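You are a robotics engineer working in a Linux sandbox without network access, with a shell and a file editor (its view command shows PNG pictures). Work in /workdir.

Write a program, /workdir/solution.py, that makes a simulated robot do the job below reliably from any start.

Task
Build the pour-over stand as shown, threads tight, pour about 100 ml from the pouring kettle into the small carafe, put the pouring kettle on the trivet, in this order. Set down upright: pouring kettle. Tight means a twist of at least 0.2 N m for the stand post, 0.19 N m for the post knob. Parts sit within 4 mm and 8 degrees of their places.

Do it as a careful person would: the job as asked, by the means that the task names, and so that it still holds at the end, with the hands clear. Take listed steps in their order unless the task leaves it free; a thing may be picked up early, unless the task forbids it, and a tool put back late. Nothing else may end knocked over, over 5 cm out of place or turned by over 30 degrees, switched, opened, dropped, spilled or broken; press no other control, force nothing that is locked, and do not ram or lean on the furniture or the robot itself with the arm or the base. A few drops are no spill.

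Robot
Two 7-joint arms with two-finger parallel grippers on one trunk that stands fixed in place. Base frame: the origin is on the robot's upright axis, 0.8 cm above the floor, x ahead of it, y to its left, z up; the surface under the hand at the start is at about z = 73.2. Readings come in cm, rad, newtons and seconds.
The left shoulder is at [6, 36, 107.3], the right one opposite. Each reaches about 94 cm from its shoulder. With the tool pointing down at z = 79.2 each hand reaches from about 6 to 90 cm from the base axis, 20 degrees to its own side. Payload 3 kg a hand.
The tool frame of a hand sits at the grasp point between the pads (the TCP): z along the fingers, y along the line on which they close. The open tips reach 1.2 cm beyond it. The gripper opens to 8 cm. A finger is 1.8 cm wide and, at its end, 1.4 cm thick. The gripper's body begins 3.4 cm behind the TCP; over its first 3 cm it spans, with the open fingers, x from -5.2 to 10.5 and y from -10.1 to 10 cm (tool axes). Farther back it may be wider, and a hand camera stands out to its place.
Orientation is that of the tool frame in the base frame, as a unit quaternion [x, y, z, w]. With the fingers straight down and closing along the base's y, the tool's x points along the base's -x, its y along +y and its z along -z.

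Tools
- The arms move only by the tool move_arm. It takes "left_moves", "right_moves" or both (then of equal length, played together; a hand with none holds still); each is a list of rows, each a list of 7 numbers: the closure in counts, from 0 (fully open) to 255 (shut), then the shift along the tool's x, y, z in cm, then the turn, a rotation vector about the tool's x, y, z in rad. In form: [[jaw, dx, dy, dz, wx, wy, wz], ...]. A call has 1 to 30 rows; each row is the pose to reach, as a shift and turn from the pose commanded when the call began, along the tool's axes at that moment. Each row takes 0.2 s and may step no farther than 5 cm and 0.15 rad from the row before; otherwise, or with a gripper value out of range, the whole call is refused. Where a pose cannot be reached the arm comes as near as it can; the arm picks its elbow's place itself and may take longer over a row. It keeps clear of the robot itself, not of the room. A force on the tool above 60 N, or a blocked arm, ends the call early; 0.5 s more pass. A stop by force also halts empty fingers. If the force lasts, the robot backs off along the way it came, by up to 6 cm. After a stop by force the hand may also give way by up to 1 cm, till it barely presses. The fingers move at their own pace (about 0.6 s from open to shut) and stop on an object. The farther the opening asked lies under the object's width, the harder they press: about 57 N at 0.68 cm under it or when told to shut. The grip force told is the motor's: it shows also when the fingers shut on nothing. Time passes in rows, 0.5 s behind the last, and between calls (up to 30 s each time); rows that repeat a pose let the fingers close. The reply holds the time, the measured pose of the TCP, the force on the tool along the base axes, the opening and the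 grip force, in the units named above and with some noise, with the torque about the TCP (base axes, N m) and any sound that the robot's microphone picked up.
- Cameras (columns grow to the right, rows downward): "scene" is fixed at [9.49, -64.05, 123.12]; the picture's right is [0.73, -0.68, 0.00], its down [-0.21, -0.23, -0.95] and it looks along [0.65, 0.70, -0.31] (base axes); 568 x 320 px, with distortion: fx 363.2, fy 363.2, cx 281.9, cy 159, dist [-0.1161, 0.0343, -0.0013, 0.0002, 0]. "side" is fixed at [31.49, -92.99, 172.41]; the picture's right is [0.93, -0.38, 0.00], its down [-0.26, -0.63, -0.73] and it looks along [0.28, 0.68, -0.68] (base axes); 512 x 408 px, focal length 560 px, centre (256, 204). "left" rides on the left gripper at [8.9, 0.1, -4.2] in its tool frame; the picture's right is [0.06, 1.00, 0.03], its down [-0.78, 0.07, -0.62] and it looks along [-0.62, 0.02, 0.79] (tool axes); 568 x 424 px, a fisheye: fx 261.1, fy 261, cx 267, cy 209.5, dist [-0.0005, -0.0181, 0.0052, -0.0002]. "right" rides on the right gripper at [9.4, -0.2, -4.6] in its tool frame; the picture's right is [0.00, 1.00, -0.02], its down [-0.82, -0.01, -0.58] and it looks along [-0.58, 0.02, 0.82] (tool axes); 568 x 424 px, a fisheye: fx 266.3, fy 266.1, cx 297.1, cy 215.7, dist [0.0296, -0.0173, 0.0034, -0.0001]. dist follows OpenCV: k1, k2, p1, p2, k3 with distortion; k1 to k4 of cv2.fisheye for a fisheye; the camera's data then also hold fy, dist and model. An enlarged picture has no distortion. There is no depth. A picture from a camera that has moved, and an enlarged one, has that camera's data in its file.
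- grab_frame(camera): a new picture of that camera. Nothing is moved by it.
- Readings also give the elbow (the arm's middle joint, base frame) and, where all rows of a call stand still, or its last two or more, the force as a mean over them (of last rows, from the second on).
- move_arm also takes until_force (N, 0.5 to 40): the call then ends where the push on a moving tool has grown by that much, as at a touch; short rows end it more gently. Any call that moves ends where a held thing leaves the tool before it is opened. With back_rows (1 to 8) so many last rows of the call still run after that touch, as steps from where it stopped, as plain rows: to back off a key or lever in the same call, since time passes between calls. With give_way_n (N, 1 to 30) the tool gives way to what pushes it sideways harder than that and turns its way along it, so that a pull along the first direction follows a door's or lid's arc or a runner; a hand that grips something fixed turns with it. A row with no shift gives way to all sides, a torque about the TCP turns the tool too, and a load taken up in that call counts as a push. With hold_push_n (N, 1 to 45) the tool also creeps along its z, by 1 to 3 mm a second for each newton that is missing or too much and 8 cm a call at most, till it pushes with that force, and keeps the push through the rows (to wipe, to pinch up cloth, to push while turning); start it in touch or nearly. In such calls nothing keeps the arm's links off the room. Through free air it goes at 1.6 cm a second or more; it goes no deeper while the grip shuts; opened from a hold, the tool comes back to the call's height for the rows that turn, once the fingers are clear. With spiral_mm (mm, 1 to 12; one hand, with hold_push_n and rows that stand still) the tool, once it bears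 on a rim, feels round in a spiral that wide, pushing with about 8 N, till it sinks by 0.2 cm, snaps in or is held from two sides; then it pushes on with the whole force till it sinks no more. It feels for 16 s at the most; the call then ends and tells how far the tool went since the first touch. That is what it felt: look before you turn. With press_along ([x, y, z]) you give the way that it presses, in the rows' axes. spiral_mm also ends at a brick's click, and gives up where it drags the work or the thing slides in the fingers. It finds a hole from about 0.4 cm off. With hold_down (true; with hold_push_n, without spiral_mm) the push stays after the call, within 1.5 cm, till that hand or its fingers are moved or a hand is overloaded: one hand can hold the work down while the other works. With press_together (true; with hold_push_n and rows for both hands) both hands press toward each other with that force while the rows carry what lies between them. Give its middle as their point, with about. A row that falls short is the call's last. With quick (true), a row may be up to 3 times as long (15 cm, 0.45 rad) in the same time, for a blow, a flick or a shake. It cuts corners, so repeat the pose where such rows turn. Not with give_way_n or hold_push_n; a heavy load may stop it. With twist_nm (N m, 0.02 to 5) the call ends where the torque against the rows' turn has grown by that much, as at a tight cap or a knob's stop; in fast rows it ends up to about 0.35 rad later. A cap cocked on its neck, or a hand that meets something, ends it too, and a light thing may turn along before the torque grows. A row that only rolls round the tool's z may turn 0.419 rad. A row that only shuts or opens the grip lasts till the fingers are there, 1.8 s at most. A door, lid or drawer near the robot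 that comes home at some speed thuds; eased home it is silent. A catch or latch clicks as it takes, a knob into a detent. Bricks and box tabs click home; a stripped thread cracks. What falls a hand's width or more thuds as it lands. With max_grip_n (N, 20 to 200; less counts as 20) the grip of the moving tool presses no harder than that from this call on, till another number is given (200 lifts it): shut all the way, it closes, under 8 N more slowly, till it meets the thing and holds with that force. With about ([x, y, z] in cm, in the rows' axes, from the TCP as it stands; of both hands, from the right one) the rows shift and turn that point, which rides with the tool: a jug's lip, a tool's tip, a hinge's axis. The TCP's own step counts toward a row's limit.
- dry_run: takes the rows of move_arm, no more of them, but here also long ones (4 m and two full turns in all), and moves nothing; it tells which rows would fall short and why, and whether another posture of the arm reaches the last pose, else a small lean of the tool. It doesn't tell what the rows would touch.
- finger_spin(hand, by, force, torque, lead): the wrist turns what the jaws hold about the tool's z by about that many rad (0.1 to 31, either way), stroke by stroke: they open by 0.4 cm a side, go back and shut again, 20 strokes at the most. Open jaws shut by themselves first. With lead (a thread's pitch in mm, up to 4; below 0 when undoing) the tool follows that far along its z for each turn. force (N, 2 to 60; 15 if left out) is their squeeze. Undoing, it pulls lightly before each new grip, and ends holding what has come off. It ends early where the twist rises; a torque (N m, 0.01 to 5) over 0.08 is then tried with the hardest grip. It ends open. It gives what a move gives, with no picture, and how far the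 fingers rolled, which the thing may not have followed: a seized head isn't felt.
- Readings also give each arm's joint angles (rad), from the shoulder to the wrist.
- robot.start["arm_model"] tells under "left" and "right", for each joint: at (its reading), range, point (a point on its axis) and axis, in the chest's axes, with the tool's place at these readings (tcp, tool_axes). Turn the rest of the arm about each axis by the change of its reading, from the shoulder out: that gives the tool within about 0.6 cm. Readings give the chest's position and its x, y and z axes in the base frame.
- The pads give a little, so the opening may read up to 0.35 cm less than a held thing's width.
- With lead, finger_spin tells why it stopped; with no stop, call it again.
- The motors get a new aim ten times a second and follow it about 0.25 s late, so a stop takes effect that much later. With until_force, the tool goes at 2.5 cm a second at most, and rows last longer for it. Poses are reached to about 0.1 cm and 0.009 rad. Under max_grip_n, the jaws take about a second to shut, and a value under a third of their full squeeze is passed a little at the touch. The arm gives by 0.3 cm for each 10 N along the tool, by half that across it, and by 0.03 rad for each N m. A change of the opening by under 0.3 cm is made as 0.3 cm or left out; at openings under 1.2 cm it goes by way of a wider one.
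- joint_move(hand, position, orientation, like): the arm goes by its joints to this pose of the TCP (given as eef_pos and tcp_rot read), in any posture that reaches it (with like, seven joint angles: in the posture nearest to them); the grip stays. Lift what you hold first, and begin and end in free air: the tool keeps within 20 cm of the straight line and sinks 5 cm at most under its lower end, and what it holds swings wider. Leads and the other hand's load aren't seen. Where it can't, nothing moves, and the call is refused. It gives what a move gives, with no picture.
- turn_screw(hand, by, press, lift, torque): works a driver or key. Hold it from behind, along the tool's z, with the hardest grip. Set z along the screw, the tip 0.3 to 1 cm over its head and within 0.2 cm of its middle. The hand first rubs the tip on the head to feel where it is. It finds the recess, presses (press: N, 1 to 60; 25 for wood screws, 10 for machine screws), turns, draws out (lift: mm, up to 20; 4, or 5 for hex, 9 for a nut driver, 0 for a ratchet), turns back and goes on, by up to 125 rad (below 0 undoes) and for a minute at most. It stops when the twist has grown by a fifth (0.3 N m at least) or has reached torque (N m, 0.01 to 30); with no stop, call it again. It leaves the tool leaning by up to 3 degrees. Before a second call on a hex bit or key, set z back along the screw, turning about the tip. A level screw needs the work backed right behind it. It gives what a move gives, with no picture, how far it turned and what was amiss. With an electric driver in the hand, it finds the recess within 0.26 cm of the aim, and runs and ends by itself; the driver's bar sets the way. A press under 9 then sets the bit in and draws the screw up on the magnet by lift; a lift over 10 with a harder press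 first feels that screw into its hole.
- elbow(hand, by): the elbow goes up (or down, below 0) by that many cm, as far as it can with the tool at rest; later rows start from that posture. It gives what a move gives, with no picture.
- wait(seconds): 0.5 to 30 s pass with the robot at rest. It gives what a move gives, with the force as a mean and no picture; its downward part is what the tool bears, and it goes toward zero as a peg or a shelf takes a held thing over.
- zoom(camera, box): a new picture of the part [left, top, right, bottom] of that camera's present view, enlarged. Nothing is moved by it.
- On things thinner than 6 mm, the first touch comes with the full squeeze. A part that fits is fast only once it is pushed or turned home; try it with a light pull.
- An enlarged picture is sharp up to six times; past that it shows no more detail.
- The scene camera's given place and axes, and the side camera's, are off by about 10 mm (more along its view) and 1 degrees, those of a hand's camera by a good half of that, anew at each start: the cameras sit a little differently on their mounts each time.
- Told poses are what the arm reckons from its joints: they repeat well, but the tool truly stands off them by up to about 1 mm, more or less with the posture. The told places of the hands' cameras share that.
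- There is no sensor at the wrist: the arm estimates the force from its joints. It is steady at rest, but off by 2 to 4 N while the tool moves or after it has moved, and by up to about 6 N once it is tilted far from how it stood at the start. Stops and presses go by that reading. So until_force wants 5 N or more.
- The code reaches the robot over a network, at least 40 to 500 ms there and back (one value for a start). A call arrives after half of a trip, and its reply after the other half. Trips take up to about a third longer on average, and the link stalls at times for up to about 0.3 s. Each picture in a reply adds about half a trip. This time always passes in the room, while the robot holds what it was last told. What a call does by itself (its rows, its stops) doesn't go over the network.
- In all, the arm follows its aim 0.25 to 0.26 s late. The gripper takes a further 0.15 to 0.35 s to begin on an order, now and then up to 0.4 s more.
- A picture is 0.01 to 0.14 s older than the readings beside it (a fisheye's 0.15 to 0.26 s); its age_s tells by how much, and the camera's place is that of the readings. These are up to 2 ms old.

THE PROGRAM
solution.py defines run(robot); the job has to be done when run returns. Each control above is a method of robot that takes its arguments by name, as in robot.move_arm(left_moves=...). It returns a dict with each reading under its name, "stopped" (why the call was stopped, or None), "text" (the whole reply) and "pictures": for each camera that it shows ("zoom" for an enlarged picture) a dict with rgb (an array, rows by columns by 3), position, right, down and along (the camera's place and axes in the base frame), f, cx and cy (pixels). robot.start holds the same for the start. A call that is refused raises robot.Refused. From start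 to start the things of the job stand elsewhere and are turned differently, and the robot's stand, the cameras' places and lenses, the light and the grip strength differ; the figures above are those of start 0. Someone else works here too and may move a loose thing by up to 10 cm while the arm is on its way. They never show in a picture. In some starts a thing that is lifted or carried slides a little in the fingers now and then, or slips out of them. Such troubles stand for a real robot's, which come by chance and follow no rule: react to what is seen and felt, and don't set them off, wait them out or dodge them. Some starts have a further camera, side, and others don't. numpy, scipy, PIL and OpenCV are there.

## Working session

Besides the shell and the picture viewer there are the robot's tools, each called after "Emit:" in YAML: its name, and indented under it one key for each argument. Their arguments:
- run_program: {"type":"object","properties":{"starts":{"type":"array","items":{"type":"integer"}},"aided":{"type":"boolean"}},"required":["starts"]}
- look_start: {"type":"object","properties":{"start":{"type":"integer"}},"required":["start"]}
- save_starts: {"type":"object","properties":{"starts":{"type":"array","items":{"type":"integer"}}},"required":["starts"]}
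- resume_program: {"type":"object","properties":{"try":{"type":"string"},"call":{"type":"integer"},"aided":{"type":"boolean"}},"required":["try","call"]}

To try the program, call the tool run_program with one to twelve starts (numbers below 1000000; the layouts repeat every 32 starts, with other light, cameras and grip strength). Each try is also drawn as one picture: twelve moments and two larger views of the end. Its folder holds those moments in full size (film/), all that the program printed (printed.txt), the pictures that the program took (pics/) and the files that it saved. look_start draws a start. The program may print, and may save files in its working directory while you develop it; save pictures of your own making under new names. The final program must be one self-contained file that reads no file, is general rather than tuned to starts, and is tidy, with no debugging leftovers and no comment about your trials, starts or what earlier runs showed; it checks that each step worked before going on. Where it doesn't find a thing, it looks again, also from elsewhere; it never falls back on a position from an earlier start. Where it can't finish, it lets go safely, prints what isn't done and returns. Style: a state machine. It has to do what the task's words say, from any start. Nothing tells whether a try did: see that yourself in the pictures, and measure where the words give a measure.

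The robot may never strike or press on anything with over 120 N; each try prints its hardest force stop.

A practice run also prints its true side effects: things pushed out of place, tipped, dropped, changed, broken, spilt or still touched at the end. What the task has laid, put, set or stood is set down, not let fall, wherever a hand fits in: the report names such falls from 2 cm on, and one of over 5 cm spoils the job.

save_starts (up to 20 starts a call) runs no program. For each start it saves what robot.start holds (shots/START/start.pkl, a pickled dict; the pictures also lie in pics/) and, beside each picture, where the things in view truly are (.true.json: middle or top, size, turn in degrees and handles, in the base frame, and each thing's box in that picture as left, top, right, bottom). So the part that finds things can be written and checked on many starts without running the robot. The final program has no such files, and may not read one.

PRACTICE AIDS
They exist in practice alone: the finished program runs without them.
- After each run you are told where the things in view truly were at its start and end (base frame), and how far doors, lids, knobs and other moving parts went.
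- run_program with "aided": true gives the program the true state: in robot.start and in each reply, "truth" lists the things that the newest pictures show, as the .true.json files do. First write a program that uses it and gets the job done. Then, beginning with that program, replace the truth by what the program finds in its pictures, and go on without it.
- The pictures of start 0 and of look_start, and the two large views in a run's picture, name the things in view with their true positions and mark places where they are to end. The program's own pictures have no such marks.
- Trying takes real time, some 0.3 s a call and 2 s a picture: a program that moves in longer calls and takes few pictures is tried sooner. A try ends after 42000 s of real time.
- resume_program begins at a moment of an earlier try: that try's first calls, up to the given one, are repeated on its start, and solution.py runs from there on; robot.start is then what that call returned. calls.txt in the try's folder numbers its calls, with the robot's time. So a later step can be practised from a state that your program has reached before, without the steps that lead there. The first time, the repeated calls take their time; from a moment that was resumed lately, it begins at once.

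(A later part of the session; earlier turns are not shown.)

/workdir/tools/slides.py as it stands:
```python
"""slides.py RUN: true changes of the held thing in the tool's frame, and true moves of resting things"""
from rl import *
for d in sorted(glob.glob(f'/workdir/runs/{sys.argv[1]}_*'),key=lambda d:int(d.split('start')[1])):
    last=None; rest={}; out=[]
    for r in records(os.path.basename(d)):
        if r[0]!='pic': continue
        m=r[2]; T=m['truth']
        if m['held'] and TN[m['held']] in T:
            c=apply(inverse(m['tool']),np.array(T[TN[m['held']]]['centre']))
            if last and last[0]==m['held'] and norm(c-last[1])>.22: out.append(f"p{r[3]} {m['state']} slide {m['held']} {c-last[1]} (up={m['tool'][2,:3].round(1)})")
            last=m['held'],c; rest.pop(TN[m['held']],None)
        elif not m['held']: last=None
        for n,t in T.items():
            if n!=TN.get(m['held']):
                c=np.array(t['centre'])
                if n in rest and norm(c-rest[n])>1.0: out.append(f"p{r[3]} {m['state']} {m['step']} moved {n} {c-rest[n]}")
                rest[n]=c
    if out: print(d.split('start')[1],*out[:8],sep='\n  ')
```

```bash
cd /workdir && cat src/h_job.py
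```

```text
from g_planner import *


# ---------------------------------------------------------------- the job

WANTED_ML, ML_PER_RAD, FIRST_TILT = 100.0, 660.0, 0.1
ROUGH_TABLE = 73.8
AROUND = np.r_[np.eye(3), -np.eye(3)]
TIGHT_NM, SNUG_NM, SCREW_PUSH = 0.25, 0.38, 16.0
MOST_TROUBLES, MOST_ERRANDS = 7, 16
STEPS = {"cork pad": "lay the cork pad in the base", "carafe": "stand the carafe on the pad",
         "post": "screw the post onto the base", "brass arm": "put the brass arm on the post",
         "knob": "screw the knob onto the post", "dripper": "set the dripper in the ring",
         "water": "pour 100 ml into the carafe", "kettle": "put the kettle on the trivet"}


State = Enum("State", "CALIBRATE SURVEY SEARCH PLAN PICK LIFT CARRY AIM SEAT SCREW POUR RELEASE CHECK RECOVER LET_GO PARK END")


class Job:
    """The state machine. Each state has a method of its name, which does its work and gives the next state."""

    def __init__(self, robot):
        self.robot, self.scene = robot, Scene()
        self.hands = [Hand(robot, "left"), Hand(robot, "right")]
        self.planner = Planner(self.scene, self.hands)
        self.state, self.todo, self.lost = State.CALIBRATE, list(STEPS), []
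        self.troubles = self.errands = self.misses = 0
        self.name, self.hand, self.width = self.todo[0], self.hands[0], 8.0
        self.grasp = self.posture = self.stops = self.goal = self.origin = None
        self.finger_pictures, self.empty, self.tilt, self.poured = [], None, FIRST_TILT, 0.0

    def run(self):
        while self.state is not State.END:
            self.state = self.advance()
        for step in self.todo:
            print("Not done:", STEPS[step])

    def advance(self):
        try:
            return getattr(self, self.state.name.lower())()
        except (Trouble, self.robot.Refused) as trouble:
            print(f"Trouble in {self.state.name}: {trouble}")
            self.troubles += 1
            self.lost += [name for name in getattr(trouble, "lost", ()) if name not in self.lost]
            if self.state in (State.LET_GO, State.PARK):
                return State(self.state.value + 1)
            return State.RECOVER if self.troubles <= MOST_TROUBLES else State.LET_GO

    @property
    def part(self):
        return PARTS[self.name]

    @property
    def opening(self):
        return min(self.width + self.part.play, 8)

    @property
    def helper(self):
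        return self.planner.other(self.hand)

    # ------------------------------------------------------------ states

    def calibrate(self):
        """Finds how the cameras sit on the hands, and the base, the table and the leaflet from above."""
        self.finger_pictures, pictures = [], []
        for hand in self.hands:
            if self.troubles:
                hand.glide([pose(6 * heading(2.4 * self.troubles)) @ hand.tool], 0.5)
            own = []
            for opening, sides in ((2, [0]), (8, [-5.3, 5.3])):
                hand.grip(opening)
                hand.stay(2)
                own += [hand.look(apply(hand.tool, [(1, y - 3.5, -3.6), (1, y + 3.5, -3.6), (1, y, 2.2)])) for y in sides]
            rough_mount(own)
            calibrate(own)
            self.finger_pictures += own
            pictures.append(hand.look())
        middle = np.r_[np.mean([place(hand.tool)[:2] for hand in self.hands], 0) + [10, 0], ROUGH_TABLE]
        self.scene.find_room(pictures, middle)
        self.troubles = 0
        return State.SURVEY

    def survey(self):
        """Looks at both sides of the base from two places each, and finds every thing of the job."""
        scene, pictures = self.scene, []
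        for hand in self.hands:
            left = scene.poses["room"][:3, 1]
            target, eyes = place(scene.poses["base"]) + left * 14 * hand.outward, []
            self.make_way(hand)
            for _ in range(2):
                self.travel(hand, *self.planner.viewpoint(hand, target, [48], [58, 72], eyes, scene.poses))
                pictures += [hand.look(apply(pose(target) @ all_round(8), [30, 0, 3])), hand.look(self.outline("base"))]
                eyes.append(pictures[-1].eye)
        for _ in range(2):
            base = max(scene.poses["base"] @ all_round(2), key=lambda at: scene.likeness("base", at, pictures[1::2], ()) or 0)
            scene.poses["base"] = calibrate(self.finger_pictures, scene.shapes["base"], base, pictures[1::2])
        scene.refit_room(pictures[::2])
        self.lost = scene.search(LOOSE, pictures[::2], place(scene.poses["base"]), 44)
        scene.note_clutter(pictures[::2])
        return State.SEARCH

    def search(self):
        """Looks for the first of the lost things from more and more places, and for others that it may have pushed away."""
        scene, pictures = self.scene, []
        if not self.lost:
            return State.PLAN
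        name, free = self.lost[0], [hand for hand in self.hands if not hand.held]
        for look in range(6):
            target = place(scene.poses["base"]) + scene.poses["room"][:3, 1] * (-18 if name in LOOSE[:2] else 18)
            if name in scene.poses and look < 4:
                target = apply(scene.poses[name], scene.shapes[name].middle)
            hand = min(free, key=lambda hand: norm(hand.chain.points[0] - target))
            self.make_way(hand)
            hand.grip(8)
            eyes = [picture.eye for picture in pictures]
            self.travel(hand, *self.planner.viewpoint(hand, target, [40, 52], [45, 60, 75], eyes, scene.poses))
            pictures.append(hand.look(target + AROUND * norm(place(hand.tool) - target) * (0.55 + 0.03 * look)))
            if look:
                doubted = self.lost + (scene.moved(pictures[-3:]) if look > 1 else [])
                names = [each for each in ["base", *LOOSE] if each in doubted]
                missing = scene.search(names, pictures[-3:], target, 20 + 5 * look, 1.19 - 0.04 * look)
                self.lost = [each for each in self.lost if each in missing]
            if name not in self.lost:
                return State.SEARCH
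        raise Trouble(f"the {name} was not found")

    def plan(self):
        if not self.todo:
            return State.PARK
        if self.hand.held:
            self.measure_hold()
            return State.CARRY
        self.name = "kettle" if self.todo[0] == "water" else self.todo[0]
        if self.name in self.scene.built or (not self.part.thread and self.todo[0] != "water" and self.scene.is_seated(self.name)):
            return State.CHECK
        self.errands += 1
        if self.errands > MOST_ERRANDS:
            raise Trouble(f"moving things about does not bring the {self.name} to its place")
        errand = self.planner.next_errand(self.name, self.todo[0] == "water")
        self.name, self.hand, self.grasp, self.width, self.posture, self.stops = errand[1:]
        return State.PICK

    def pick(self):
        hand, name, part, scene = self.hand, self.name, self.part, self.scene
        self.make_way(hand)
        hand.grip(self.opening)
        self.travel(hand, scene.poses[name] @ self.grasp @ shift(z=-BACK_OFF), self.posture)
        self.check_surroundings(hand)
        hand.way_out = hand.tool
        for distances in ([BACK_OFF - 1.5, 3.5], [0.0]):
            self.measure(hand, name)
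            tool = scene.poses[name] @ self.grasp
            if hand.follow(tool @ shift(z=np.negative(distances)), 0.12, until_force=8):
                raise Trouble(f"the hand met something on its way to the {name}", name)
        if part.thread and scene.is_seated(name):
            return State.SCREW
        hand.grip(0, part.grip)
        if self.dropped():
            raise Trouble(f"the fingers missed the {name}", name)
        astray, self.origin = place(inverse(hand.tool) @ tool), scene.poses.pop(name)
        hand.held, hand.hold = name, shift(y=-astray[1]) @ inverse(hand.tool) @ self.origin
        return State.LIFT

    def lift(self):
        """Raises the thing a little, and sets it back for another grasp if it sags in the fingers."""
        hand, name, low = self.hand, self.name, self.hand.tool
        hand.way_out = shift(z=2 if name == "kettle" else LIFT) @ low
        self.withdraw(hand)
        if self.measure_hold() > 0.07 and (name == "kettle" or self.troubles < 3):
            hand.follow([low], 0.1, until_force=14)
            self.scene.poses[name], hand.held, hand.way_out = self.origin, None, low @ shift(z=-BACK_OFF)
            self.planner.shunned.append((hand, self.posture))
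            raise Trouble(f"the {name} sags in the fingers", name)
        return State.CARRY

    def carry(self):
        hand, name, pour = self.hand, self.name, self.todo[0] == "water" and self.stops is None
        self.make_way(hand)
        goals = self.planner.goals(name, pour) if self.stops is None else self.stops
        grasp = inverse(hand.hold)
        if name == "kettle":
            cost, _, goal, way = self.planner.level_ways(hand, hand.q[None], (hand.tool @ hand.hold)[None], grasp[None], goals, pour)
            if not np.isfinite(cost):
                raise Trouble("no way was found to carry the kettle")
            hand.glide(way, 0.4)
            self.goal = goals[goal]
        else:
            cost, postures = self.planner.handle(hand, name, goals, grasp[None], self.stops is None, leeway=0.45)
            self.goal, posture = self.planner.cheapest(cost[0], postures[0], goals, f"set the {name} down")
            self.travel(hand, shift(z=rise_over(name) if self.stops is None else LIFT) @ self.goal @ grasp, posture)
        return State.POUR if pour else State.AIM

    def aim(self):
        """Brings the held thing to just over its place, by sight."""
        hand, name, part, scene = self.hand, self.name, self.part, self.scene
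        if self.measure_hold() > 0.12:
            raise Trouble(f"the {name} has turned in the fingers")
        self.check_surroundings(hand)
        if self.stops is None:
            parents = dict.fromkeys(["base"] * (name != "kettle") + [part.parent])
            on_parent = inverse(scene.poses[part.parent]) @ self.goal
            self.measure(hand, *parents)
            self.goal = scene.poses[part.parent] @ on_parent
        if name == "post":
            self.goal = pose(heading(2.4 * self.misses) * 0.11 * np.sqrt(self.misses)) @ self.goal
        hand.way_out = hand.tool
        for height in (1.3, 1.1, 0.9):
            hand.glide([shift(z=part.entry + height) @ self.goal @ inverse(hand.hold)], 0.1)
            if self.measure_hold() > 0.12:
                raise Trouble(f"the {name} has turned in the fingers")
            dev("aim", miss=self.off_goal()[:2])  # DEV
            if norm(self.off_goal()[:2]) < (0.06 if self.stops is None and name != "kettle" else 0.25):
                break
        return State.SEAT

    def seat(self):
        """Lowers the held thing till it bears, and feels for the hole if it stays high."""
        hand, name, part = self.hand, self.name, self.part
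        into_hole, halfway = self.stops is None and name != "kettle", min(0.45 * part.entry, 0.5)
        hand.follow([shift(z=-0.7 - self.off_goal()[2]) @ hand.tool], 0.035, until_force=6)
        if self.dropped() or abs(self.off_goal()[2]) > halfway:
            self.measure_hold()
        high = self.off_goal()[2]
        dev("seat", high=high)  # DEV
        if into_hole and (high > halfway or name == "knob"):
            felt = hand.press_down(8, 3, spiral_mm=4)
            high = self.off_goal()[2] - 0.15 * ("sank" in (felt or ""))
            dev("spiral", high=high, found=felt)  # DEV
        if self.dropped() or not -0.6 < high < (halfway + (0.1 if part.thread else 0.15 + 0.1 * self.misses) if into_hole else 0.6):
            self.misses += into_hole
            if into_hole and part.thread:
                hand.follow([hand.tool @ turn(z=-0.5)], 0.5)  # frees a thread that may have caught
            raise Trouble(f"the {name} did not come to rest in its place")
        self.scene.poses[name] = self.goal
        return State.SCREW if into_hole and part.thread else State.RELEASE

    def screw(self):
        """Screws the post or the knob tight. For the knob, the other hand bars the brass arm from turning along."""
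        hand, helper, name, scene = self.hand, self.helper, self.name, self.scene
        spot = place(self.pose_of(name)) + UP * self.part.grasps[0, 2, 3]
        on_axis = frame(spot, -UP, hand.tool[:3, 0])
        hand.held, hand.way_out, self.lost = None, on_axis @ shift(z=-BACK_OFF), ["base", name]
        far, angle = apart(hand.tool, on_axis)
        dev("axis", far=far, angle=angle)  # DEV
        if far > 0.2 or angle > 0.035:
            hand.grip(self.opening)
            for height in (1.0, 0.0):
                hand.glide([shift(z=height) @ on_axis], 0.1)
        self.measure(hand, "base")
        if name == "knob":
            tool, posture = self.planner.backstop(helper)
            helper.grip(0, 20)
            self.travel(helper, tool @ shift(z=-BACK_OFF), posture)
            helper.way_out, on_base = helper.tool, inverse(scene.poses["base"]) @ tool
        to_go, vain, tight = 2 * np.pi * self.part.thread / THREAD_LEAD, 0, False
        while not tight:
            if vain > 8:
                raise Trouble(f"the {name} does not get tight")
            if name == "knob" and apart(helper.tool, scene.poses["base"] @ on_base)[0] > 0.12:
                helper.glide([scene.poses["base"] @ on_base], 0.12)
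            hand.grip(0)
            if self.dropped():
                raise Trouble(f"the fingers missed the {name}")
            torque, push = np.interp(vain, [2, 6], [SNUG_NM, TIGHT_NM]), np.interp(vain, [2, 6], [16, 8])
            wound, top = hand.wound(), hand.tool[2, 3]
            tight = self.stroke(torque, push, to_go < 1.5 * STROKE)
            turned = max(hand.wound() - wound, 0)
            dev("stroke", turned=turned, dz=top - hand.tool[2, 3], off=place(hand.tool) - spot, force=hand.reading("force"), gap=hand.gap)  # DEV
            to_go, vain = to_go - turned, vain + 1 if turned < 1.2 or to_go < -2 * STROKE else 0
            spot[2] -= np.clip(top - hand.tool[2, 3], 0, turned * THREAD_LEAD / (2 * np.pi))
            if norm((axis := place(scene.seat(name))[:2]) - spot[:2]) > 0.35:
                spot[:2] = axis
            if tight and name == "knob":
                self.square_arm(push)
            hand.grip(self.width + 2)
            hand.roll(0 if tight else -hand.wound(), 0.4, 0.08 * push)  # the push has left the arm's aim below the hand
            hand.glide([frame(spot, -UP, hand.tool[:3, 0])], 0.2)
        dev("screw", to_go=to_go, vain=vain)  # DEV
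        self.lost = []
        return State.RELEASE

    def release(self):
        hand = self.hand
        hand.grip(self.opening)
        hand.held, hand.way_out = None, hand.tool @ shift(z=-BACK_OFF)
        if self.stops is None:
            self.scene.add_to_stand(self.name)
        self.withdraw(self.helper)
        self.withdraw(hand)
        return State.CHECK if self.stops is None else State.PLAN

    def check(self):
        """Sees that the thing sits in its place."""
        scene, name, hand = self.scene, self.name, self.hand
        if self.troubles:
            middle = apply(scene.poses[name], scene.shapes[name].middle)
            self.travel(hand, *self.planner.viewpoint(hand, middle, [28, 36], [45, 60], (), scene.built + [name]))
        picture, covers = hand.look(self.outline(name, self.part.parent)), self.covers(name)
        self.measure(hand, "trivet" if name == "kettle" else "base", picture=picture)
        freedom = (0.1, 0.1, 0.03, 0.05, 0.05, 0.2) if name == "brass arm" else (1, 1, 0.05, 0.01, 0.01, 0.2 * (name == "kettle"))
        at = scene.poses[name] = fit(scene.shapes[name], scene.poses[name], [picture], freedom, covers, scene.poses[name])
        likeness = scene.likeness(name, at, [picture], covers) or 0
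        dev("check", name=name, at=at, off=place(at) - place(scene.seat(name)), rot=np.degrees(rotvec(inverse(scene.seat(name)) @ at)), like=likeness)  # DEV
        if name == "knob": dev("armyaw", rot=np.degrees(rotvec(inverse(scene.seat("brass arm")) @ fit(scene.shapes["brass arm"], scene.seat("brass arm"), [picture], (0.3, 0.3, 0.05, 0.01, 0.01, 0.2), self.covers("brass arm")))))  # DEV
        if not self.part.thread and (likeness < 0.8 or not scene.is_seated(name)):
            scene.built = [other for other in scene.built if other != name]
            raise Trouble(f"the {name} is not in its place", name)
        scene.add_to_stand(name)
        return self.step_done()

    def pour(self):
        """Tips the kettle bit by bit over the dripper while the other hand's camera watches the level in the carafe."""
        hand, helper, scene = self.hand, self.helper, self.scene
        helper.grip(8)
        self.travel(helper, *self.planner.level_view(helper, yaw_of(self.goal)))
        self.measure(helper, "base")
        view, carafe = self.outline("cork pad", "carafe"), scene.poses["carafe"]
        self.empty = self.empty or (helper.look(view), carafe)
        hand.way_out, step, looks = hand.tool, 0.0, 0
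        while looks or self.poured < WANTED_ML - 4:
            if not looks:
                self.tilt, expected = self.tilt + step, self.poured + step * ML_PER_RAD
            if self.tilt > MOST_TILT + 0.1:
                raise Trouble("the kettle gives too little water")
            self.measure_hold(0.3)
            self.tip(self.tilt, 0.01 * bool(looks))
            hand.stay(10)
            wet, volumes, merit = water_levels((helper.look(view), carafe), self.empty)
            merit *= (volumes > 12) * (0.4 + 0.6 * ramp(abs(volumes - expected), 60, 25))
            self.poured = volumes[merit.argmax()] if merit.max() > 0.2 else expected * wet
            dev("pour", tilt=np.degrees(self.tilt), poured=self.poured, ml=volumes[merit.argmax()], wet=wet, merit=merit.max())  # DEV
            looks = (looks + 1) % 4 if 0 < self.poured < WANTED_ML + 18 else 0  # the water runs on for a while after each step
            step = np.clip(0.85 * (WANTED_ML + 1 - self.poured) / ML_PER_RAD, 0.007, 0.04)
        self.tip(0.0)
        hand.way_out = None
        return self.step_done()

    def recover(self):
        """Gets both hands into free air, and notes a thing that has left the fingers."""
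        hand, scene = self.hand, self.scene
        if not scene.poses:
            return State.CALIBRATE
        if hand.held and self.dropped():
            middle = apply(hand.tool @ hand.hold, scene.shapes[hand.held].middle)
            scene.poses[hand.held] = pose(np.r_[middle[:2], scene.table])
            self.lost, hand.held = list(dict.fromkeys([hand.held, *self.lost])), None
        if not hand.held:
            hand.grip(self.opening)
        elif self.troubles % 3 == 0:
            self.stops = self.resting_places()
        if self.posture is not None and self.troubles > bool(self.lost) + 2 * bool(hand.held):
            self.planner.shunned.append((hand, self.posture))
        for each in (self.helper, hand):
            self.withdraw(each)
        return State.SEARCH if len(scene.poses) > 3 else State.SURVEY

    def let_go(self):
        """Gives up: puts a held thing down on a free place of the table, or else on what is under it."""
        hand, scene = self.hand, self.scene
        self.recover()
        if hand.held:
            self.stops = self.resting_places()
            with suppress(Trouble, self.robot.Refused):
                self.carry()
            hand.follow([shift(z=scene.table - 0.7 - (hand.tool @ hand.hold)[2, 3]) @ hand.tool], 0.08, until_force=6)
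            scene.poses[hand.held] = hand.tool @ hand.hold
            self.release()
        return State.PARK

    def park(self):
        for hand in (self.hand, self.helper) if self.scene.poses else ():
            self.make_way(hand)
        return State.END

    # ------------------------------------------------------------ what the states share

    def step_done(self):
        self.todo.pop(0)
        self.troubles = self.errands = self.misses = 0
        self.planner.shunned, self.stops = [], None
        return State.PLAN

    def resting_places(self):
        """Where the held thing may be put down: on the bare table, or where it lay."""
        places = self.scene.free_places(self.hand.held).reshape(-1, 4, 4)
        lay_loose = self.origin[2, 3] < self.scene.table + 0.5 or abs(self.origin[2, 2]) < 0.5
        return np.concatenate([places, [self.origin]]) if lay_loose or not len(places) else places

    def travel(self, hand, tool, posture):
        """Takes the hand through free air to the pose, in about this posture."""
        route = self.planner.route(hand, hand.chain.track(posture[None], tool[None], 6)[0][0])
        for start, goal in zip(route, route[1:]):
            hand.swing(start, goal)
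        hand.stay(1)

    def withdraw(self, hand):
        if hand.way_out is not None:
            way_out, hand.way_out = hand.way_out, None
            hand.glide([way_out], 0.2)

    def make_way(self, hand):
        """Parks the other arm at its side, unless it holds something."""
        other = self.planner.other(hand)
        posture = np.array([0.55 * other.outward * other.chain.axes[0, 2], -0.5, 0, 1.8, 0, 1.7, np.clip(other.q[6], -2, 0.5)])
        if not other.held and abs(other.q - posture).max() > 0.25:
            self.travel(other, other.chain.forward(posture[None])[0][0], posture)

    def stroke(self, torque, push, near_end):
        """Turns what the fingers hold clockwise, with a push that keeps the base from turning along. It is tight if it
        withstands the torque four times running, or if it drags the pressed base round, which takes more than a tight twist."""
        hand, scene = self.hand, self.scene
        yaw = yaw_of(scene.poses["base"])
        for angle, step, twist in [(np.clip(STROKE - hand.wound(), 0.1, STROKE), 0.16, min(torque, 0.32)),
                                   (0.2, 0.03, torque), (0.13, 0.02, torque), (0.13, 0.02, torque)]:
            withstood = "torque" in (hand.roll(angle, step, hold_push_n=push, twist_nm=twist) or "")
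            self.measure(hand, "base")
            dragged = wrap(yaw - yaw_of(scene.poses["base"])) > (0.06 if withstood and near_end else 0.14)
            dev("twist", withstood=withstood, drag=np.degrees(wrap(yaw - yaw_of(scene.poses["base"]))))  # DEV
            if dragged or not withstood:
                return dragged
        return True

    def square_arm(self, push):
        """Eases the tight knob back by the few degrees that bring the brass arm, which turns with it, over the carafe."""
        scene, covers = self.scene, self.covers("brass arm")
        seat, pictures = scene.seat("brass arm"), [hand.look(self.outline("brass arm")) for hand in self.hands]
        poses = [fit(scene.shapes["brass arm"], at, pictures, (0.15, 0.15, 0.1, 0.005, 0.01, 0.1), covers, at, (0.4, 0.2, 0.1))
                 for at in seat @ turn(z=np.arange(-0.12, 0.05, 0.04))]
        merit = [scene.likeness("brass arm", at, pictures, covers) or 0 for at in poses]
        yaw = yaw_of(inverse(seat) @ poses[np.argmax(merit)])
        dev("square", yaw=np.degrees(yaw), like=max(merit))  # DEV
        if yaw < -0.01 and max(merit) > 0.7:
            self.hand.roll(max(yaw, -0.09), 0.02, hold_push_n=push)

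    def tip(self, tilt, leeway=0.0):
        """Turns the kettle about the tip of its spout to this tilt, unless it is within the leeway of it."""
        hand = self.hand
        now = -np.arcsin((hand.tool @ hand.hold)[2, 0])
        if abs(tilt - now) > leeway:
            tilts = np.linspace(now, tilt, int(abs(tilt - now) / 0.1) + 2)[1:]
            hand.glide([self.planner.pouring(yaw_of(self.goal), each) @ inverse(hand.hold) for each in tilts], 0.2)

    def pose_of(self, name):
        return self.hand.tool @ self.hand.hold if name == self.hand.held else self.scene.poses[name]

    def outline(self, *names):
        """Points round these things, for a picture to take in."""
        points = np.concatenate([apply(self.pose_of(name), self.scene.shapes[name].hull) for name in names])
        return (points + 1.2 * AROUND[:, None]).reshape(-1, 3)

    def covers(self, name):
        """What may hide a thing."""
        held = self.hand.held
        return self.scene.solids(name) + ([(self.scene.shapes[held], self.pose_of(held))] if held not in (None, name) else [])

    def measure(self, hand, *names, picture=None):
        """Sets the poses of resting things by a picture from close by."""
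        scene, picture = self.scene, picture or hand.look(self.outline(*names))
        for name in names:
            covers = self.covers(name)
            poses = [scene.refit(name, scene.poses[name], [picture], covers, wide + (0.8, 0.4, 0.2, 0.12)) for wide in ((), (2, 1.2))]
            near, far = (scene.likeness(name, at, [picture], covers) for at in poses)
            if near is not None:
                at, likeness = (poses[1], far) if far and far > max(near + 0.08, 1) else (poses[0], near)
                dev("measure", name=name, at=at, by=place(at) - place(scene.poses[name]), like=likeness, wide=likeness != near or None)  # DEV
                if likeness < (0.9 if name in ("base", "post", "brass arm") else 0.7) - 0.04 * self.troubles:
                    raise Trouble(f"the {name} is not where it was", "base" if name in scene.built else name)
                scene.move(name, at)

    def check_surroundings(self, hand):
        """Makes sure that the loose things in view still stand where they were seen."""
        load = [(self.scene.shapes[hand.held], self.pose_of(hand.held))] if hand.held else []
        if moved := self.scene.moved([hand.look()], load):
            raise Trouble(f"the {moved[0]} has been moved", *moved)

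    def dropped(self):
        return abs(self.hand.gap - self.width) > 0.35

    def off_goal(self):
        return place(self.hand.tool @ self.hand.hold) - place(self.goal)

    def measure_hold(self, leeway=0.0):
        """Sees how the thing sits in the fingers, and notes a change beyond the leeway. Gives the angle by which it has turned."""
        hand, name, scene = self.hand, self.name, self.scene
        if self.dropped():
            raise Trouble(f"the {name} has left the fingers")
        likeness, hold = seen = scene.refit_held(name, hand.hold, hand.look(self.outline(name)))
        if likeness < 1.0:
            likeness, hold = max(seen, scene.refit_held(name, hand.hold, hand.look(), True), key=lambda seen: seen[0])
        change = hold @ inverse(hand.hold)  # DEV
        dev("hold", name=name, at=hand.tool @ hold, by=place(change), rot=np.degrees(rotvec(change)), like=likeness)  # DEV
        if likeness < 0.7 - 0.1 * self.troubles:
            raise Trouble(f"the {name} is not seen in the fingers")
        angle, hull = apart(hand.hold, hold)[1], scene.shapes[name].hull
        if norm(apply(hold, hull) - apply(hand.hold, hull)).max() > leeway:
            hand.hold = hold
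        return angle


def run(robot):
    Job(robot).run()
```

Emit:
run_program:
  starts: [7,12,14,15,0,1,2,4]
  aided: true

```text
start 7: the program ran to its end; ended at 1165 s after 655 calls; force stops 0; side effects: none; picture: runs/050_start7/film.png
truly, at the start (base frame, cm): cork pad middle [52.7, 18.4, 75.3], turned -60.0 degrees; small carafe middle [59.6, 27.1, 80.8], turned 109.0 degrees; brass arm middle [57.6, 5.7, 75.6], turned -65.0 degrees; cone dripper middle [72.7, 29.4, 78.2], turned -89.0 degrees; stand post middle [69.3, 36.7, 75.9], turned -129.0 degrees; post knob middle [67.1, 18.3, 75.6], turned 158.0 degrees; pouring kettle middle [69.1, -24.8, 79.8], turned 7.0 degrees; trivet top [63.6, -10.5, 75.4], turned -167.0 degrees; trivet middle [63.6, -10.5, 75.0], turned -77.0 degrees
truly, at the end (base frame, cm): cork pad middle [72.9, 3.7, 76.7], turned -103.0 degrees; small carafe middle [73.0, 3.8, 83.3], turned 95.0 degrees; brass arm middle [70.9, 6.9, 92.2], turned -59.0 degrees; cone dripper middle [72.9, 3.5, 93.5], turned 19.0 degrees; stand post middle [68.1, 11.5, 85.4], turned -155.0 degrees; post knob middle [68.1, 11.5, 94.1], turned -141.0 degrees; pouring kettle middle [63.0, -10.5, 80.6], turned 0.0 degrees; trivet top [63.6, -10.5, 75.4], turned -167.0 degrees
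truly, parts that move: sample box inner wall turns from 90 (shut) to 0 (open) degrees: -0 at the start, -0 to -0 on the way, -0 at the end; sample box wall top turns from 90 (shut) to 0 (open) degrees: -0 at the start, -0 to -0 on the way, -0 at the end; sample box front wall turns from 90 (shut) to 0 (open) degrees: -0 at the start, -0 to -0 on the way, -0 at the end; sample box left front ear turns from 90 (shut) to 0 (open) degrees: -0 at the start, -0 to -0 on the way, -0 at the end; sample box right front ear turns from 90 (shut) to 0 (open) degrees: -0 at the start, -0 to -0 on the way, -0 at the end; sample box right side turns from 90 (shut) to 0 (open) degrees: -0 at the start, -0 to -0 on the way, -0 at the end; sample box left side turns from 90 (shut) to 0 (open) degrees: -0 at the start, -0 to -0 on the way, -0 at the end
Trouble in LIFT: the post sags in the fingers
Trouble in LIFT: the brass arm sags in the fingers
Trouble in PICK: the hand met something on its way to the brass arm
Trouble in AIM: the left hand did not arrive: stopped in row 13 (left hand): the held thing left the tool; the commanded pose is now the measured one
poured 100 cpu 103

start 12: the program ran to its end; ended at 1123 s after 577 calls; force stops 0; side effects: none; picture: runs/050_start12/film.png
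truly, at the start (base frame, cm): cork pad middle [81.0, 20.3, 74.9], turned -89.0 degrees; small carafe middle [62.2, 14.9, 80.3], turned -69.0 degrees; brass arm middle [58.1, -6.2, 75.2], turned -99.0 degrees; cone dripper middle [73.9, 12.5, 77.7], turned -115.0 degrees; stand post middle [57.1, 26.0, 75.3], turned 89.0 degrees; post knob middle [82.6, 11.6, 75.1], turned 105.0 degrees; pouring kettle middle [75.4, -34.0, 79.3], turned 176.0 degrees; trivet top [58.0, -22.3, 74.9], turned -174.0 degrees; trivet middle [58.0, -22.3, 74.6], turned -84.0 degrees
truly, at the end (base frame, cm): cork pad middle [71.5, -8.9, 76.3], turned -32.0 degrees; small carafe middle [71.7, -9.0, 82.8], turned -84.0 degrees; brass arm middle [71.7, -5.0, 91.7], turned -92.0 degrees; cone dripper middle [71.6, -8.9, 93.0], turned -128.0 degrees; stand post middle [71.8, 0.4, 84.9], turned -176.0 degrees; post knob middle [71.8, 0.4, 93.6], turned 99.0 degrees; pouring kettle middle [58.6, -21.8, 80.1], turned -150.0 degrees; trivet top [58.0, -22.3, 74.9], turned -174.0 degrees
truly, parts that move: sample box inner wall turns from 90 (shut) to 0 (open) degrees: -0 at the start, -0 to -0 on the way, -0 at the end; sample box wall top turns from 90 (shut) to 0 (open) degrees: -0 at the start, -0 to -0 on the way, -0 at the end; sample box front wall turns from 90 (shut) to 0 (open) degrees: -0 at the start, -0 to -0 on the way, -0 at the end; sample box left front ear turns from 90 (shut) to 0 (open) degrees: -0 at the start, -0 to -0 on the way, -0 at the end; sample box right front ear turns from 90 (shut) to 0 (open) degrees: -0 at the start, -0 to -0 on the way, -0 at the end; sample box left side turns from 90 (shut) to 0 (open) degrees: -0 at the start, -0 to -0 on the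 way, -0 at the end; sample box right side turns from 90 (shut) to 0 (open) degrees: -0 at the start, -0 to -0 on the way, -0 at the end
poured 99 cpu 66

start 14: the program ran to its end; ended at 1096 s after 548 calls; force stops 0; side effects: none; picture: runs/050_start14/film.png
truly, at the start (base frame, cm): cork pad middle [60.8, 10.4, 74.3], turned -88.0 degrees; small carafe middle [80.1, 25.2, 79.8], turned -1.0 degrees; brass arm middle [63.2, -2.1, 74.6], turned -110.0 degrees; cone dripper middle [82.3, 13.4, 77.2], turned -85.0 degrees; stand post middle [67.1, 27.4, 74.7], turned 139.0 degrees; post knob middle [59.9, 17.7, 74.6], turned -142.0 degrees; pouring kettle middle [77.4, -33.1, 78.7], turned -95.0 degrees; trivet top [63.0, -20.4, 74.4], turned 174.0 degrees; trivet middle [63.0, -20.4, 74.0], turned -96.0 degrees
truly, at the end (base frame, cm): cork pad middle [75.1, -5.4, 75.7], turned 88.0 degrees; small carafe middle [75.0, -5.4, 82.3], turned -66.0 degrees; brass arm middle [75.5, -1.5, 91.1], turned -100.0 degrees; cone dripper middle [74.7, -5.3, 92.5], turned -78.0 degrees; stand post middle [76.4, 3.8, 84.4], turned 39.0 degrees; post knob middle [76.4, 3.8, 93.1], turned -24.0 degrees; pouring kettle middle [62.4, -20.4, 79.5], turned 0.0 degrees; trivet top [63.0, -20.4, 74.4], turned 174.0 degrees
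truly, parts that move: sample box inner wall turns from 90 (shut) to 0 (open) degrees: -0 at the start, -0 to -0 on the way, -0 at the end; sample box wall top turns from 90 (shut) to 0 (open) degrees: -0 at the start, -0 to -0 on the way, -0 at the end; sample box front wall turns from 90 (shut) to 0 (open) degrees: -0 at the start, -0 to -0 on the way, -0 at the end; sample box left front ear turns from 90 (shut) to 0 (open) degrees: -0 at the start, -0 to -0 on the way, -0 at the end; sample box right front ear turns from 90 (shut) to 0 (open) degrees: -0 at the start, -0 to -0 on the way, -0 at the end; sample box right side turns from 90 (shut) to 0 (open) degrees: -0 at the start, -0 to -0 on the way, -0 at the end; sample box right back ear turns from 90 (shut) to 0 (open) degrees: 0 at the start, 0 to 0 on the way, 0 at the end; sample box right lid wing turns from 90 (shut) to 0 (open) degrees: 0 at the start, 0 to 0 on the way, 0 at the end
Trouble in PICK: the cork pad is not where it was
poured 98 cpu 64

start 15: the program ran to its end; ended at 992 s after 511 calls; force stops 0; side effects: none; picture: runs/050_start15/film.png
truly, at the start (base frame, cm): cork pad middle [67.7, 17.8, 74.2], turned -78.0 degrees; small carafe middle [92.3, 29.6, 79.6], turned -141.0 degrees; brass arm middle [63.4, 5.8, 74.5], turned -115.0 degrees; cone dripper middle [85.6, 20.4, 77.0], turned 85.0 degrees; stand post middle [74.7, 27.4, 74.9], turned -96.0 degrees; post knob middle [69.6, 28.4, 74.4], turned -89.0 degrees; pouring kettle middle [74.3, -24.7, 78.6], turned -166.0 degrees; trivet top [62.4, -11.6, 74.2], turned 166.0 degrees
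truly, at the end (base frame, cm): cork pad middle [76.0, 0.8, 75.6], turned 35.0 degrees; small carafe middle [75.9, 1.0, 82.1], turned 171.0 degrees; brass arm middle [75.9, 4.7, 91.0], turned -92.0 degrees; cone dripper middle [75.8, 0.9, 92.3], turned 67.0 degrees; stand post middle [76.1, 10.0, 84.2], turned -89.0 degrees; post knob middle [76.1, 10.0, 92.9], turned -116.0 degrees; pouring kettle middle [63.0, -11.5, 79.4], turned -165.0 degrees; trivet top [62.4, -11.6, 74.2], turned 166.0 degrees
truly, parts that move: sample box inner wall turns from 90 (shut) to 0 (open) degrees: -0 at the start, -0 to -0 on the way, -0 at the end; sample box wall top turns from 90 (shut) to 0 (open) degrees: -0 at the start, -0 to -0 on the way, -0 at the end; sample box front wall turns from 90 (shut) to 0 (open) degrees: -0 at the start, -0 to -0 on the way, -0 at the end; sample box left front ear turns from 90 (shut) to 0 (open) degrees: -0 at the start, -0 to -0 on the way, -0 at the end; sample box right front ear turns from 90 (shut) to 0 (open) degrees: -0 at the start, -0 to -0 on the way, -0 at the end; sample box right side turns from 90 (shut) to 0 (open) degrees: -0 at the start, -0 to -0 on the way, -0 at the end
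poured 99 cpu 58

start 0: the program ran to its end; ended at 839 s after 509 calls; force stops 0; side effects: none; picture: runs/050_start0/film.png
truly, at the start (base frame, cm): cork pad middle [62.5, 13.9, 73.9], turned -75.0 degrees; small carafe middle [70.0, 16.1, 79.3], turned -132.0 degrees; brass arm middle [59.6, -2.7, 74.2], turned 116.0 degrees; cone dripper middle [81.8, 12.9, 76.7], turned -177.0 degrees; stand post middle [62.6, 27.8, 74.6], turned -170.0 degrees; post knob middle [58.8, 20.1, 74.1], turned -63.0 degrees; pouring kettle middle [76.2, -31.9, 78.3], turned -170.0 degrees; trivet top [71.3, -19.2, 73.9], turned 174.0 degrees
truly, at the end (base frame, cm): cork pad middle [76.7, -5.2, 75.3], turned -34.0 degrees; small carafe middle [76.6, -5.3, 81.8], turned -151.0 degrees; brass arm middle [74.1, -2.3, 90.7], turned -49.0 degrees; cone dripper middle [76.6, -5.2, 92.0], turned -165.0 degrees; stand post middle [70.5, 1.8, 83.9], turned -49.0 degrees; post knob middle [70.5, 1.7, 92.6], turned -86.0 degrees; pouring kettle middle [71.8, -19.0, 79.1], turned -165.0 degrees; trivet top [71.3, -19.2, 73.9], turned 174.0 degrees
truly, parts that move: sample box inner wall turns from 90 (shut) to 0 (open) degrees: -0 at the start, -0 to -0 on the way, -0 at the end; sample box wall top turns from 90 (shut) to 0 (open) degrees: -0 at the start, -0 to -0 on the way, -0 at the end; sample box front wall turns from 90 (shut) to 0 (open) degrees: -0 at the start, -0 to -0 on the way, -0 at the end; sample box left front ear turns from 90 (shut) to 0 (open) degrees: -0 at the start, -0 to -0 on the way, -0 at the end; sample box right front ear turns from 90 (shut) to 0 (open) degrees: -0 at the start, -0 to -0 on the way, -0 at the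 end; sample box left side turns from 90 (shut) to 0 (open) degrees: -0 at the start, -0 to -0 on the way, -0 at the end; sample box right side turns from 90 (shut) to 0 (open) degrees: -0 at the start, -0 to -0 on the way, -0 at the end
poured 99 cpu 65

start 1: the program ran to its end; ended at 826 s after 483 calls; force stops 0; side effects: none; picture: runs/050_start1/film.png
truly, at the start (base frame, cm): cork pad middle [66.8, 25.3, 73.9], turned -93.0 degrees; small carafe middle [73.5, 40.3, 79.4], turned -32.0 degrees; brass arm middle [67.0, 9.7, 74.2], turned -76.0 degrees; cone dripper middle [89.3, 29.6, 76.8], turned -49.0 degrees; stand post middle [72.3, 32.6, 74.7], turned 141.0 degrees; post knob middle [60.7, 35.6, 74.2], turned 170.0 degrees; pouring kettle middle [79.8, -18.2, 78.4], turned -162.0 degrees; trivet top [71.8, -7.5, 74.0], turned -155.0 degrees
truly, at the end (base frame, cm): cork pad middle [83.2, 8.9, 75.3], turned -110.0 degrees; small carafe middle [83.0, 8.9, 81.9], turned -140.0 degrees; brass arm middle [80.8, 11.9, 90.7], turned -46.0 degrees; cone dripper middle [83.4, 9.2, 92.1], turned -35.0 degrees; stand post middle [77.0, 15.8, 84.0], turned -103.0 degrees; post knob middle [77.0, 15.7, 92.7], turned -179.0 degrees; pouring kettle middle [72.2, -7.1, 79.2], turned -120.0 degrees; trivet top [71.8, -7.5, 74.0], turned -155.0 degrees
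truly, parts that move: sample box inner wall turns from 90 (shut) to 0 (open) degrees: -0 at the start, -0 to -0 on the way, -0 at the end; sample box wall top turns from 90 (shut) to 0 (open) degrees: -0 at the start, -0 to -0 on the way, -0 at the end; sample box front wall turns from 90 (shut) to 0 (open) degrees: -0 at the start, -0 to -0 on the way, -0 at the end; sample box right front ear turns from 90 (shut) to 0 (open) degrees: -0 at the start, -0 to -0 on the way, -0 at the end; sample box left front ear turns from 90 (shut) to 0 (open) degrees: -0 at the start, -0 to -0 on the way, -0 at the end; sample box right side turns from 90 (shut) to 0 (open) degrees: -0 at the start, -0 to -0 on the way, -0 at the end
poured 100 cpu 62

start 2: the program ran to its end; ended at 1026 s after 614 calls; force stops 0; side effects: none; picture: runs/050_start2/film.png
truly, at the start (base frame, cm): cork pad middle [81.1, 22.1, 75.1], turned 99.0 degrees; small carafe middle [71.6, 21.5, 80.6], turned -105.0 degrees; brass arm middle [60.2, 0.7, 75.4], turned -90.0 degrees; cone dripper middle [81.3, 12.2, 78.0], turned 119.0 degrees; stand post middle [61.4, 26.7, 75.7], turned 152.0 degrees; post knob middle [58.4, 12.8, 75.4], turned -38.0 degrees; pouring kettle middle [81.5, -25.2, 79.5], turned 174.0 degrees; trivet top [61.4, -20.0, 75.1], turned -160.0 degrees
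truly, at the end (base frame, cm): cork pad middle [71.1, -7.8, 76.5], turned -22.0 degrees; small carafe middle [71.3, -7.9, 83.1], turned -112.0 degrees; brass arm middle [71.7, -4.0, 91.9], turned -101.0 degrees; cone dripper middle [71.0, -7.8, 93.3], turned 105.0 degrees; stand post middle [72.7, 1.3, 85.2], turned -38.0 degrees; post knob middle [72.7, 1.3, 93.9], turned -53.0 degrees; pouring kettle middle [61.9, -19.7, 80.3], turned -150.0 degrees; trivet top [61.4, -20.0, 75.1], turned -160.0 degrees
truly, parts that move: sample box inner wall turns from 90 (shut) to 0 (open) degrees: -0 at the start, -0 to -0 on the way, -0 at the end; sample box wall top turns from 90 (shut) to 0 (open) degrees: -0 at the start, -0 to -0 on the way, -0 at the end; sample box left front ear turns from 90 (shut) to 0 (open) degrees: -0 at the start, -0 to -0 on the way, -0 at the end; sample box front wall turns from 90 (shut) to 0 (open) degrees: -0 at the start, -0 to -0 on the way, -0 at the end; sample box right front ear turns from 90 (shut) to 0 (open) degrees: -0 at the start, -0 to -0 on the way, -0 at the end; sample box right side turns from 90 (shut) to 0 (open) degrees: -0 at the start, -0 to -0 on the way, -0 at the end; sample box left side turns from 90 (shut) to 0 (open) degrees: -0 at the start, -0 to -0 on the way, -0 at the end
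Trouble in CARRY: the left hand did not arrive: stopped (left hand): the held thing left the tool; the commanded pose is now the measured one
Trouble in LIFT: the post has left the fingers
poured 97 cpu 95

start 4: the program ran to its end; ended at 995 s after 522 calls; force stops 0; side effects: none; picture: runs/050_start4/film.png
truly, at the start (base frame, cm): cork pad middle [67.6, 12.4, 75.4], turned -108.0 degrees; small carafe middle [70.7, 28.1, 80.9], turned 96.0 degrees; brass arm middle [62.8, -1.0, 75.7], turned -106.0 degrees; cone dripper middle [84.6, 13.8, 78.3], turned -122.0 degrees; stand post middle [75.2, 14.9, 76.1], turned -38.0 degrees; post knob middle [82.7, 25.7, 75.7], turned -4.0 degrees; pouring kettle middle [72.4, -28.9, 79.8], turned -35.0 degrees; trivet top [62.1, -14.9, 75.4], turned -178.0 degrees
truly, at the end (base frame, cm): cork pad middle [76.3, -5.3, 76.8], turned -141.0 degrees; small carafe middle [76.2, -5.3, 83.4], turned 16.0 degrees; brass arm middle [76.5, -1.3, 92.2], turned -96.0 degrees; cone dripper middle [76.0, -5.1, 93.6], turned -98.0 degrees; stand post middle [77.0, 4.0, 85.5], turned -63.0 degrees; post knob middle [77.0, 4.0, 94.2], turned 86.0 degrees; pouring kettle middle [61.5, -14.8, 80.6], turned -16.0 degrees; trivet top [62.1, -14.9, 75.4], turned -178.0 degrees
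truly, parts that move: sample box inner wall turns from 90 (shut) to 0 (open) degrees: -0 at the start, -0 to -0 on the way, -0 at the end; sample box wall top turns from 90 (shut) to 0 (open) degrees: -0 at the start, -0 to -0 on the way, -0 at the end; sample box right front ear turns from 90 (shut) to 0 (open) degrees: -0 at the start, -0 to -0 on the way, -0 at the end; sample box left front ear turns from 90 (shut) to 0 (open) degrees: -0 at the start, -0 to -0 on the way, -0 at the end; sample box front wall turns from 90 (shut) to 0 (open) degrees: -0 at the start, -0 to -0 on the way, -0 at the end; sample box right side turns from 90 (shut) to 0 (open) degrees: -0 at the start, -0 to -0 on the way, -0 at the end; sample box left side turns from 90 (shut) to 0 (open) degrees: -0 at the start, -0 to -0 on the way, -0 at the end
poured 99 cpu 66
```

```bash
cd /workdir && cd tools && python rel.py 050; python slides.py 050; grep -h "square\|armyaw" ../runs/050_*/log.txt
```

```text
0  armyaw 0  base 0.2/-7°  cara-base 0.22  cara-cork 0.14/6.5  cork-base 0.22  drip-arm 0.03  drip-base 0.14
1  armyaw 2  base 0.4/2°  cara-base 0.14  cara-cork 0.20/6.6  cork-base 0.21  drip-arm 0.10  drip-base 0.40
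2  armyaw -1  base 0.4/-6°  cara-base 0.30  cara-cork 0.22/6.6  cork-base 0.10  drip-arm 0.04  drip-base 0.12
4  armyaw -1  base 0.1/1°  cara-base 0.26  cara-cork 0.10/6.6  cork-base 0.27  drip-arm 0.10  drip-base 0.24
7  armyaw 0  base 0.9/2°  cara-base 0.13  cara-cork 0.14/6.6  cork-base 0.09  drip-arm 0.10  drip-base 0.29
12  armyaw 0  base 0.5/-3°  cara-base 0.41  cara-cork 0.22/6.5  cork-base 0.25  drip-arm 0.06  drip-base 0.27
14  armyaw -2  base 0.9/6°  cara-base 0.29  cara-cork 0.10/6.6  cork-base 0.28  drip-arm 0.13  drip-base 0.42
15  armyaw 0  base 0.8/4°  cara-base 0.05  cara-cork 0.22/6.5  cork-base 0.19  drip-arm 0.06  drip-base 0.11
1
  p115 POUR slide kettle [-1.66  0.08  1.25] (up=[ 0.7  0.2 -0.7])
  p169 AIM slide kettle [-0.25  0.08  0.04] (up=[ 0.9  0.2 -0.4])
2
  p20 AIM slide carafe [-0.05 -0.1   0.27] (up=[ 0. -0. -1.])
  p40 AIM slide cork pad [ 0.25 -0.01  0.12] (up=[ 0.5 -0.  -0.9])
  p59 AIM slide post [-0.05  0.01  0.43] (up=[ 0.3  0.  -1. ])
7
  p58 AIM slide post [ 0.08 -0.04  0.29] (up=[ 1.  0. -0.])
12
  p39 AIM slide post [-0.39 -0.05 -0.05] (up=[ 1. -0. -0.])
14
  p18 PICK ['cork pad'] moved cork pad [6.7 6.7 0. ]
15
  p71 AIM slide brass arm [-0.06  0.06  0.21] (up=[ 0.4  0.  -0.9])
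    square p98 yaw=0.63 like=1.36
    armyaw p99 rot=[ 0.   -0.01 -1.44]
    square p99 yaw=-2.18 like=1.38
    armyaw p100 rot=[ 0.01  0.02 -1.28]
    square p114 yaw=-1.41 like=1.36
    armyaw p115 rot=[ 0.02  0.03 -1.43]
    square p114 yaw=-3.02 like=1.36
    armyaw p115 rot=[ 0.02  0.   -0.89]
    square p101 yaw=-2.26 like=1.36
    armyaw p102 rot=[ 0.01  0.   -1.33]
    square p129 yaw=-4.07 like=1.38
    armyaw p130 rot=[-0.    0.02 -0.63]
    square p107 yaw=-2.14 like=1.4
    armyaw p108 rot=[ 0.    0.02 -0.8 ]
    square p136 yaw=-0.21 like=1.41
    armyaw p137 rot=[-0.    0.01 -0.68]
```

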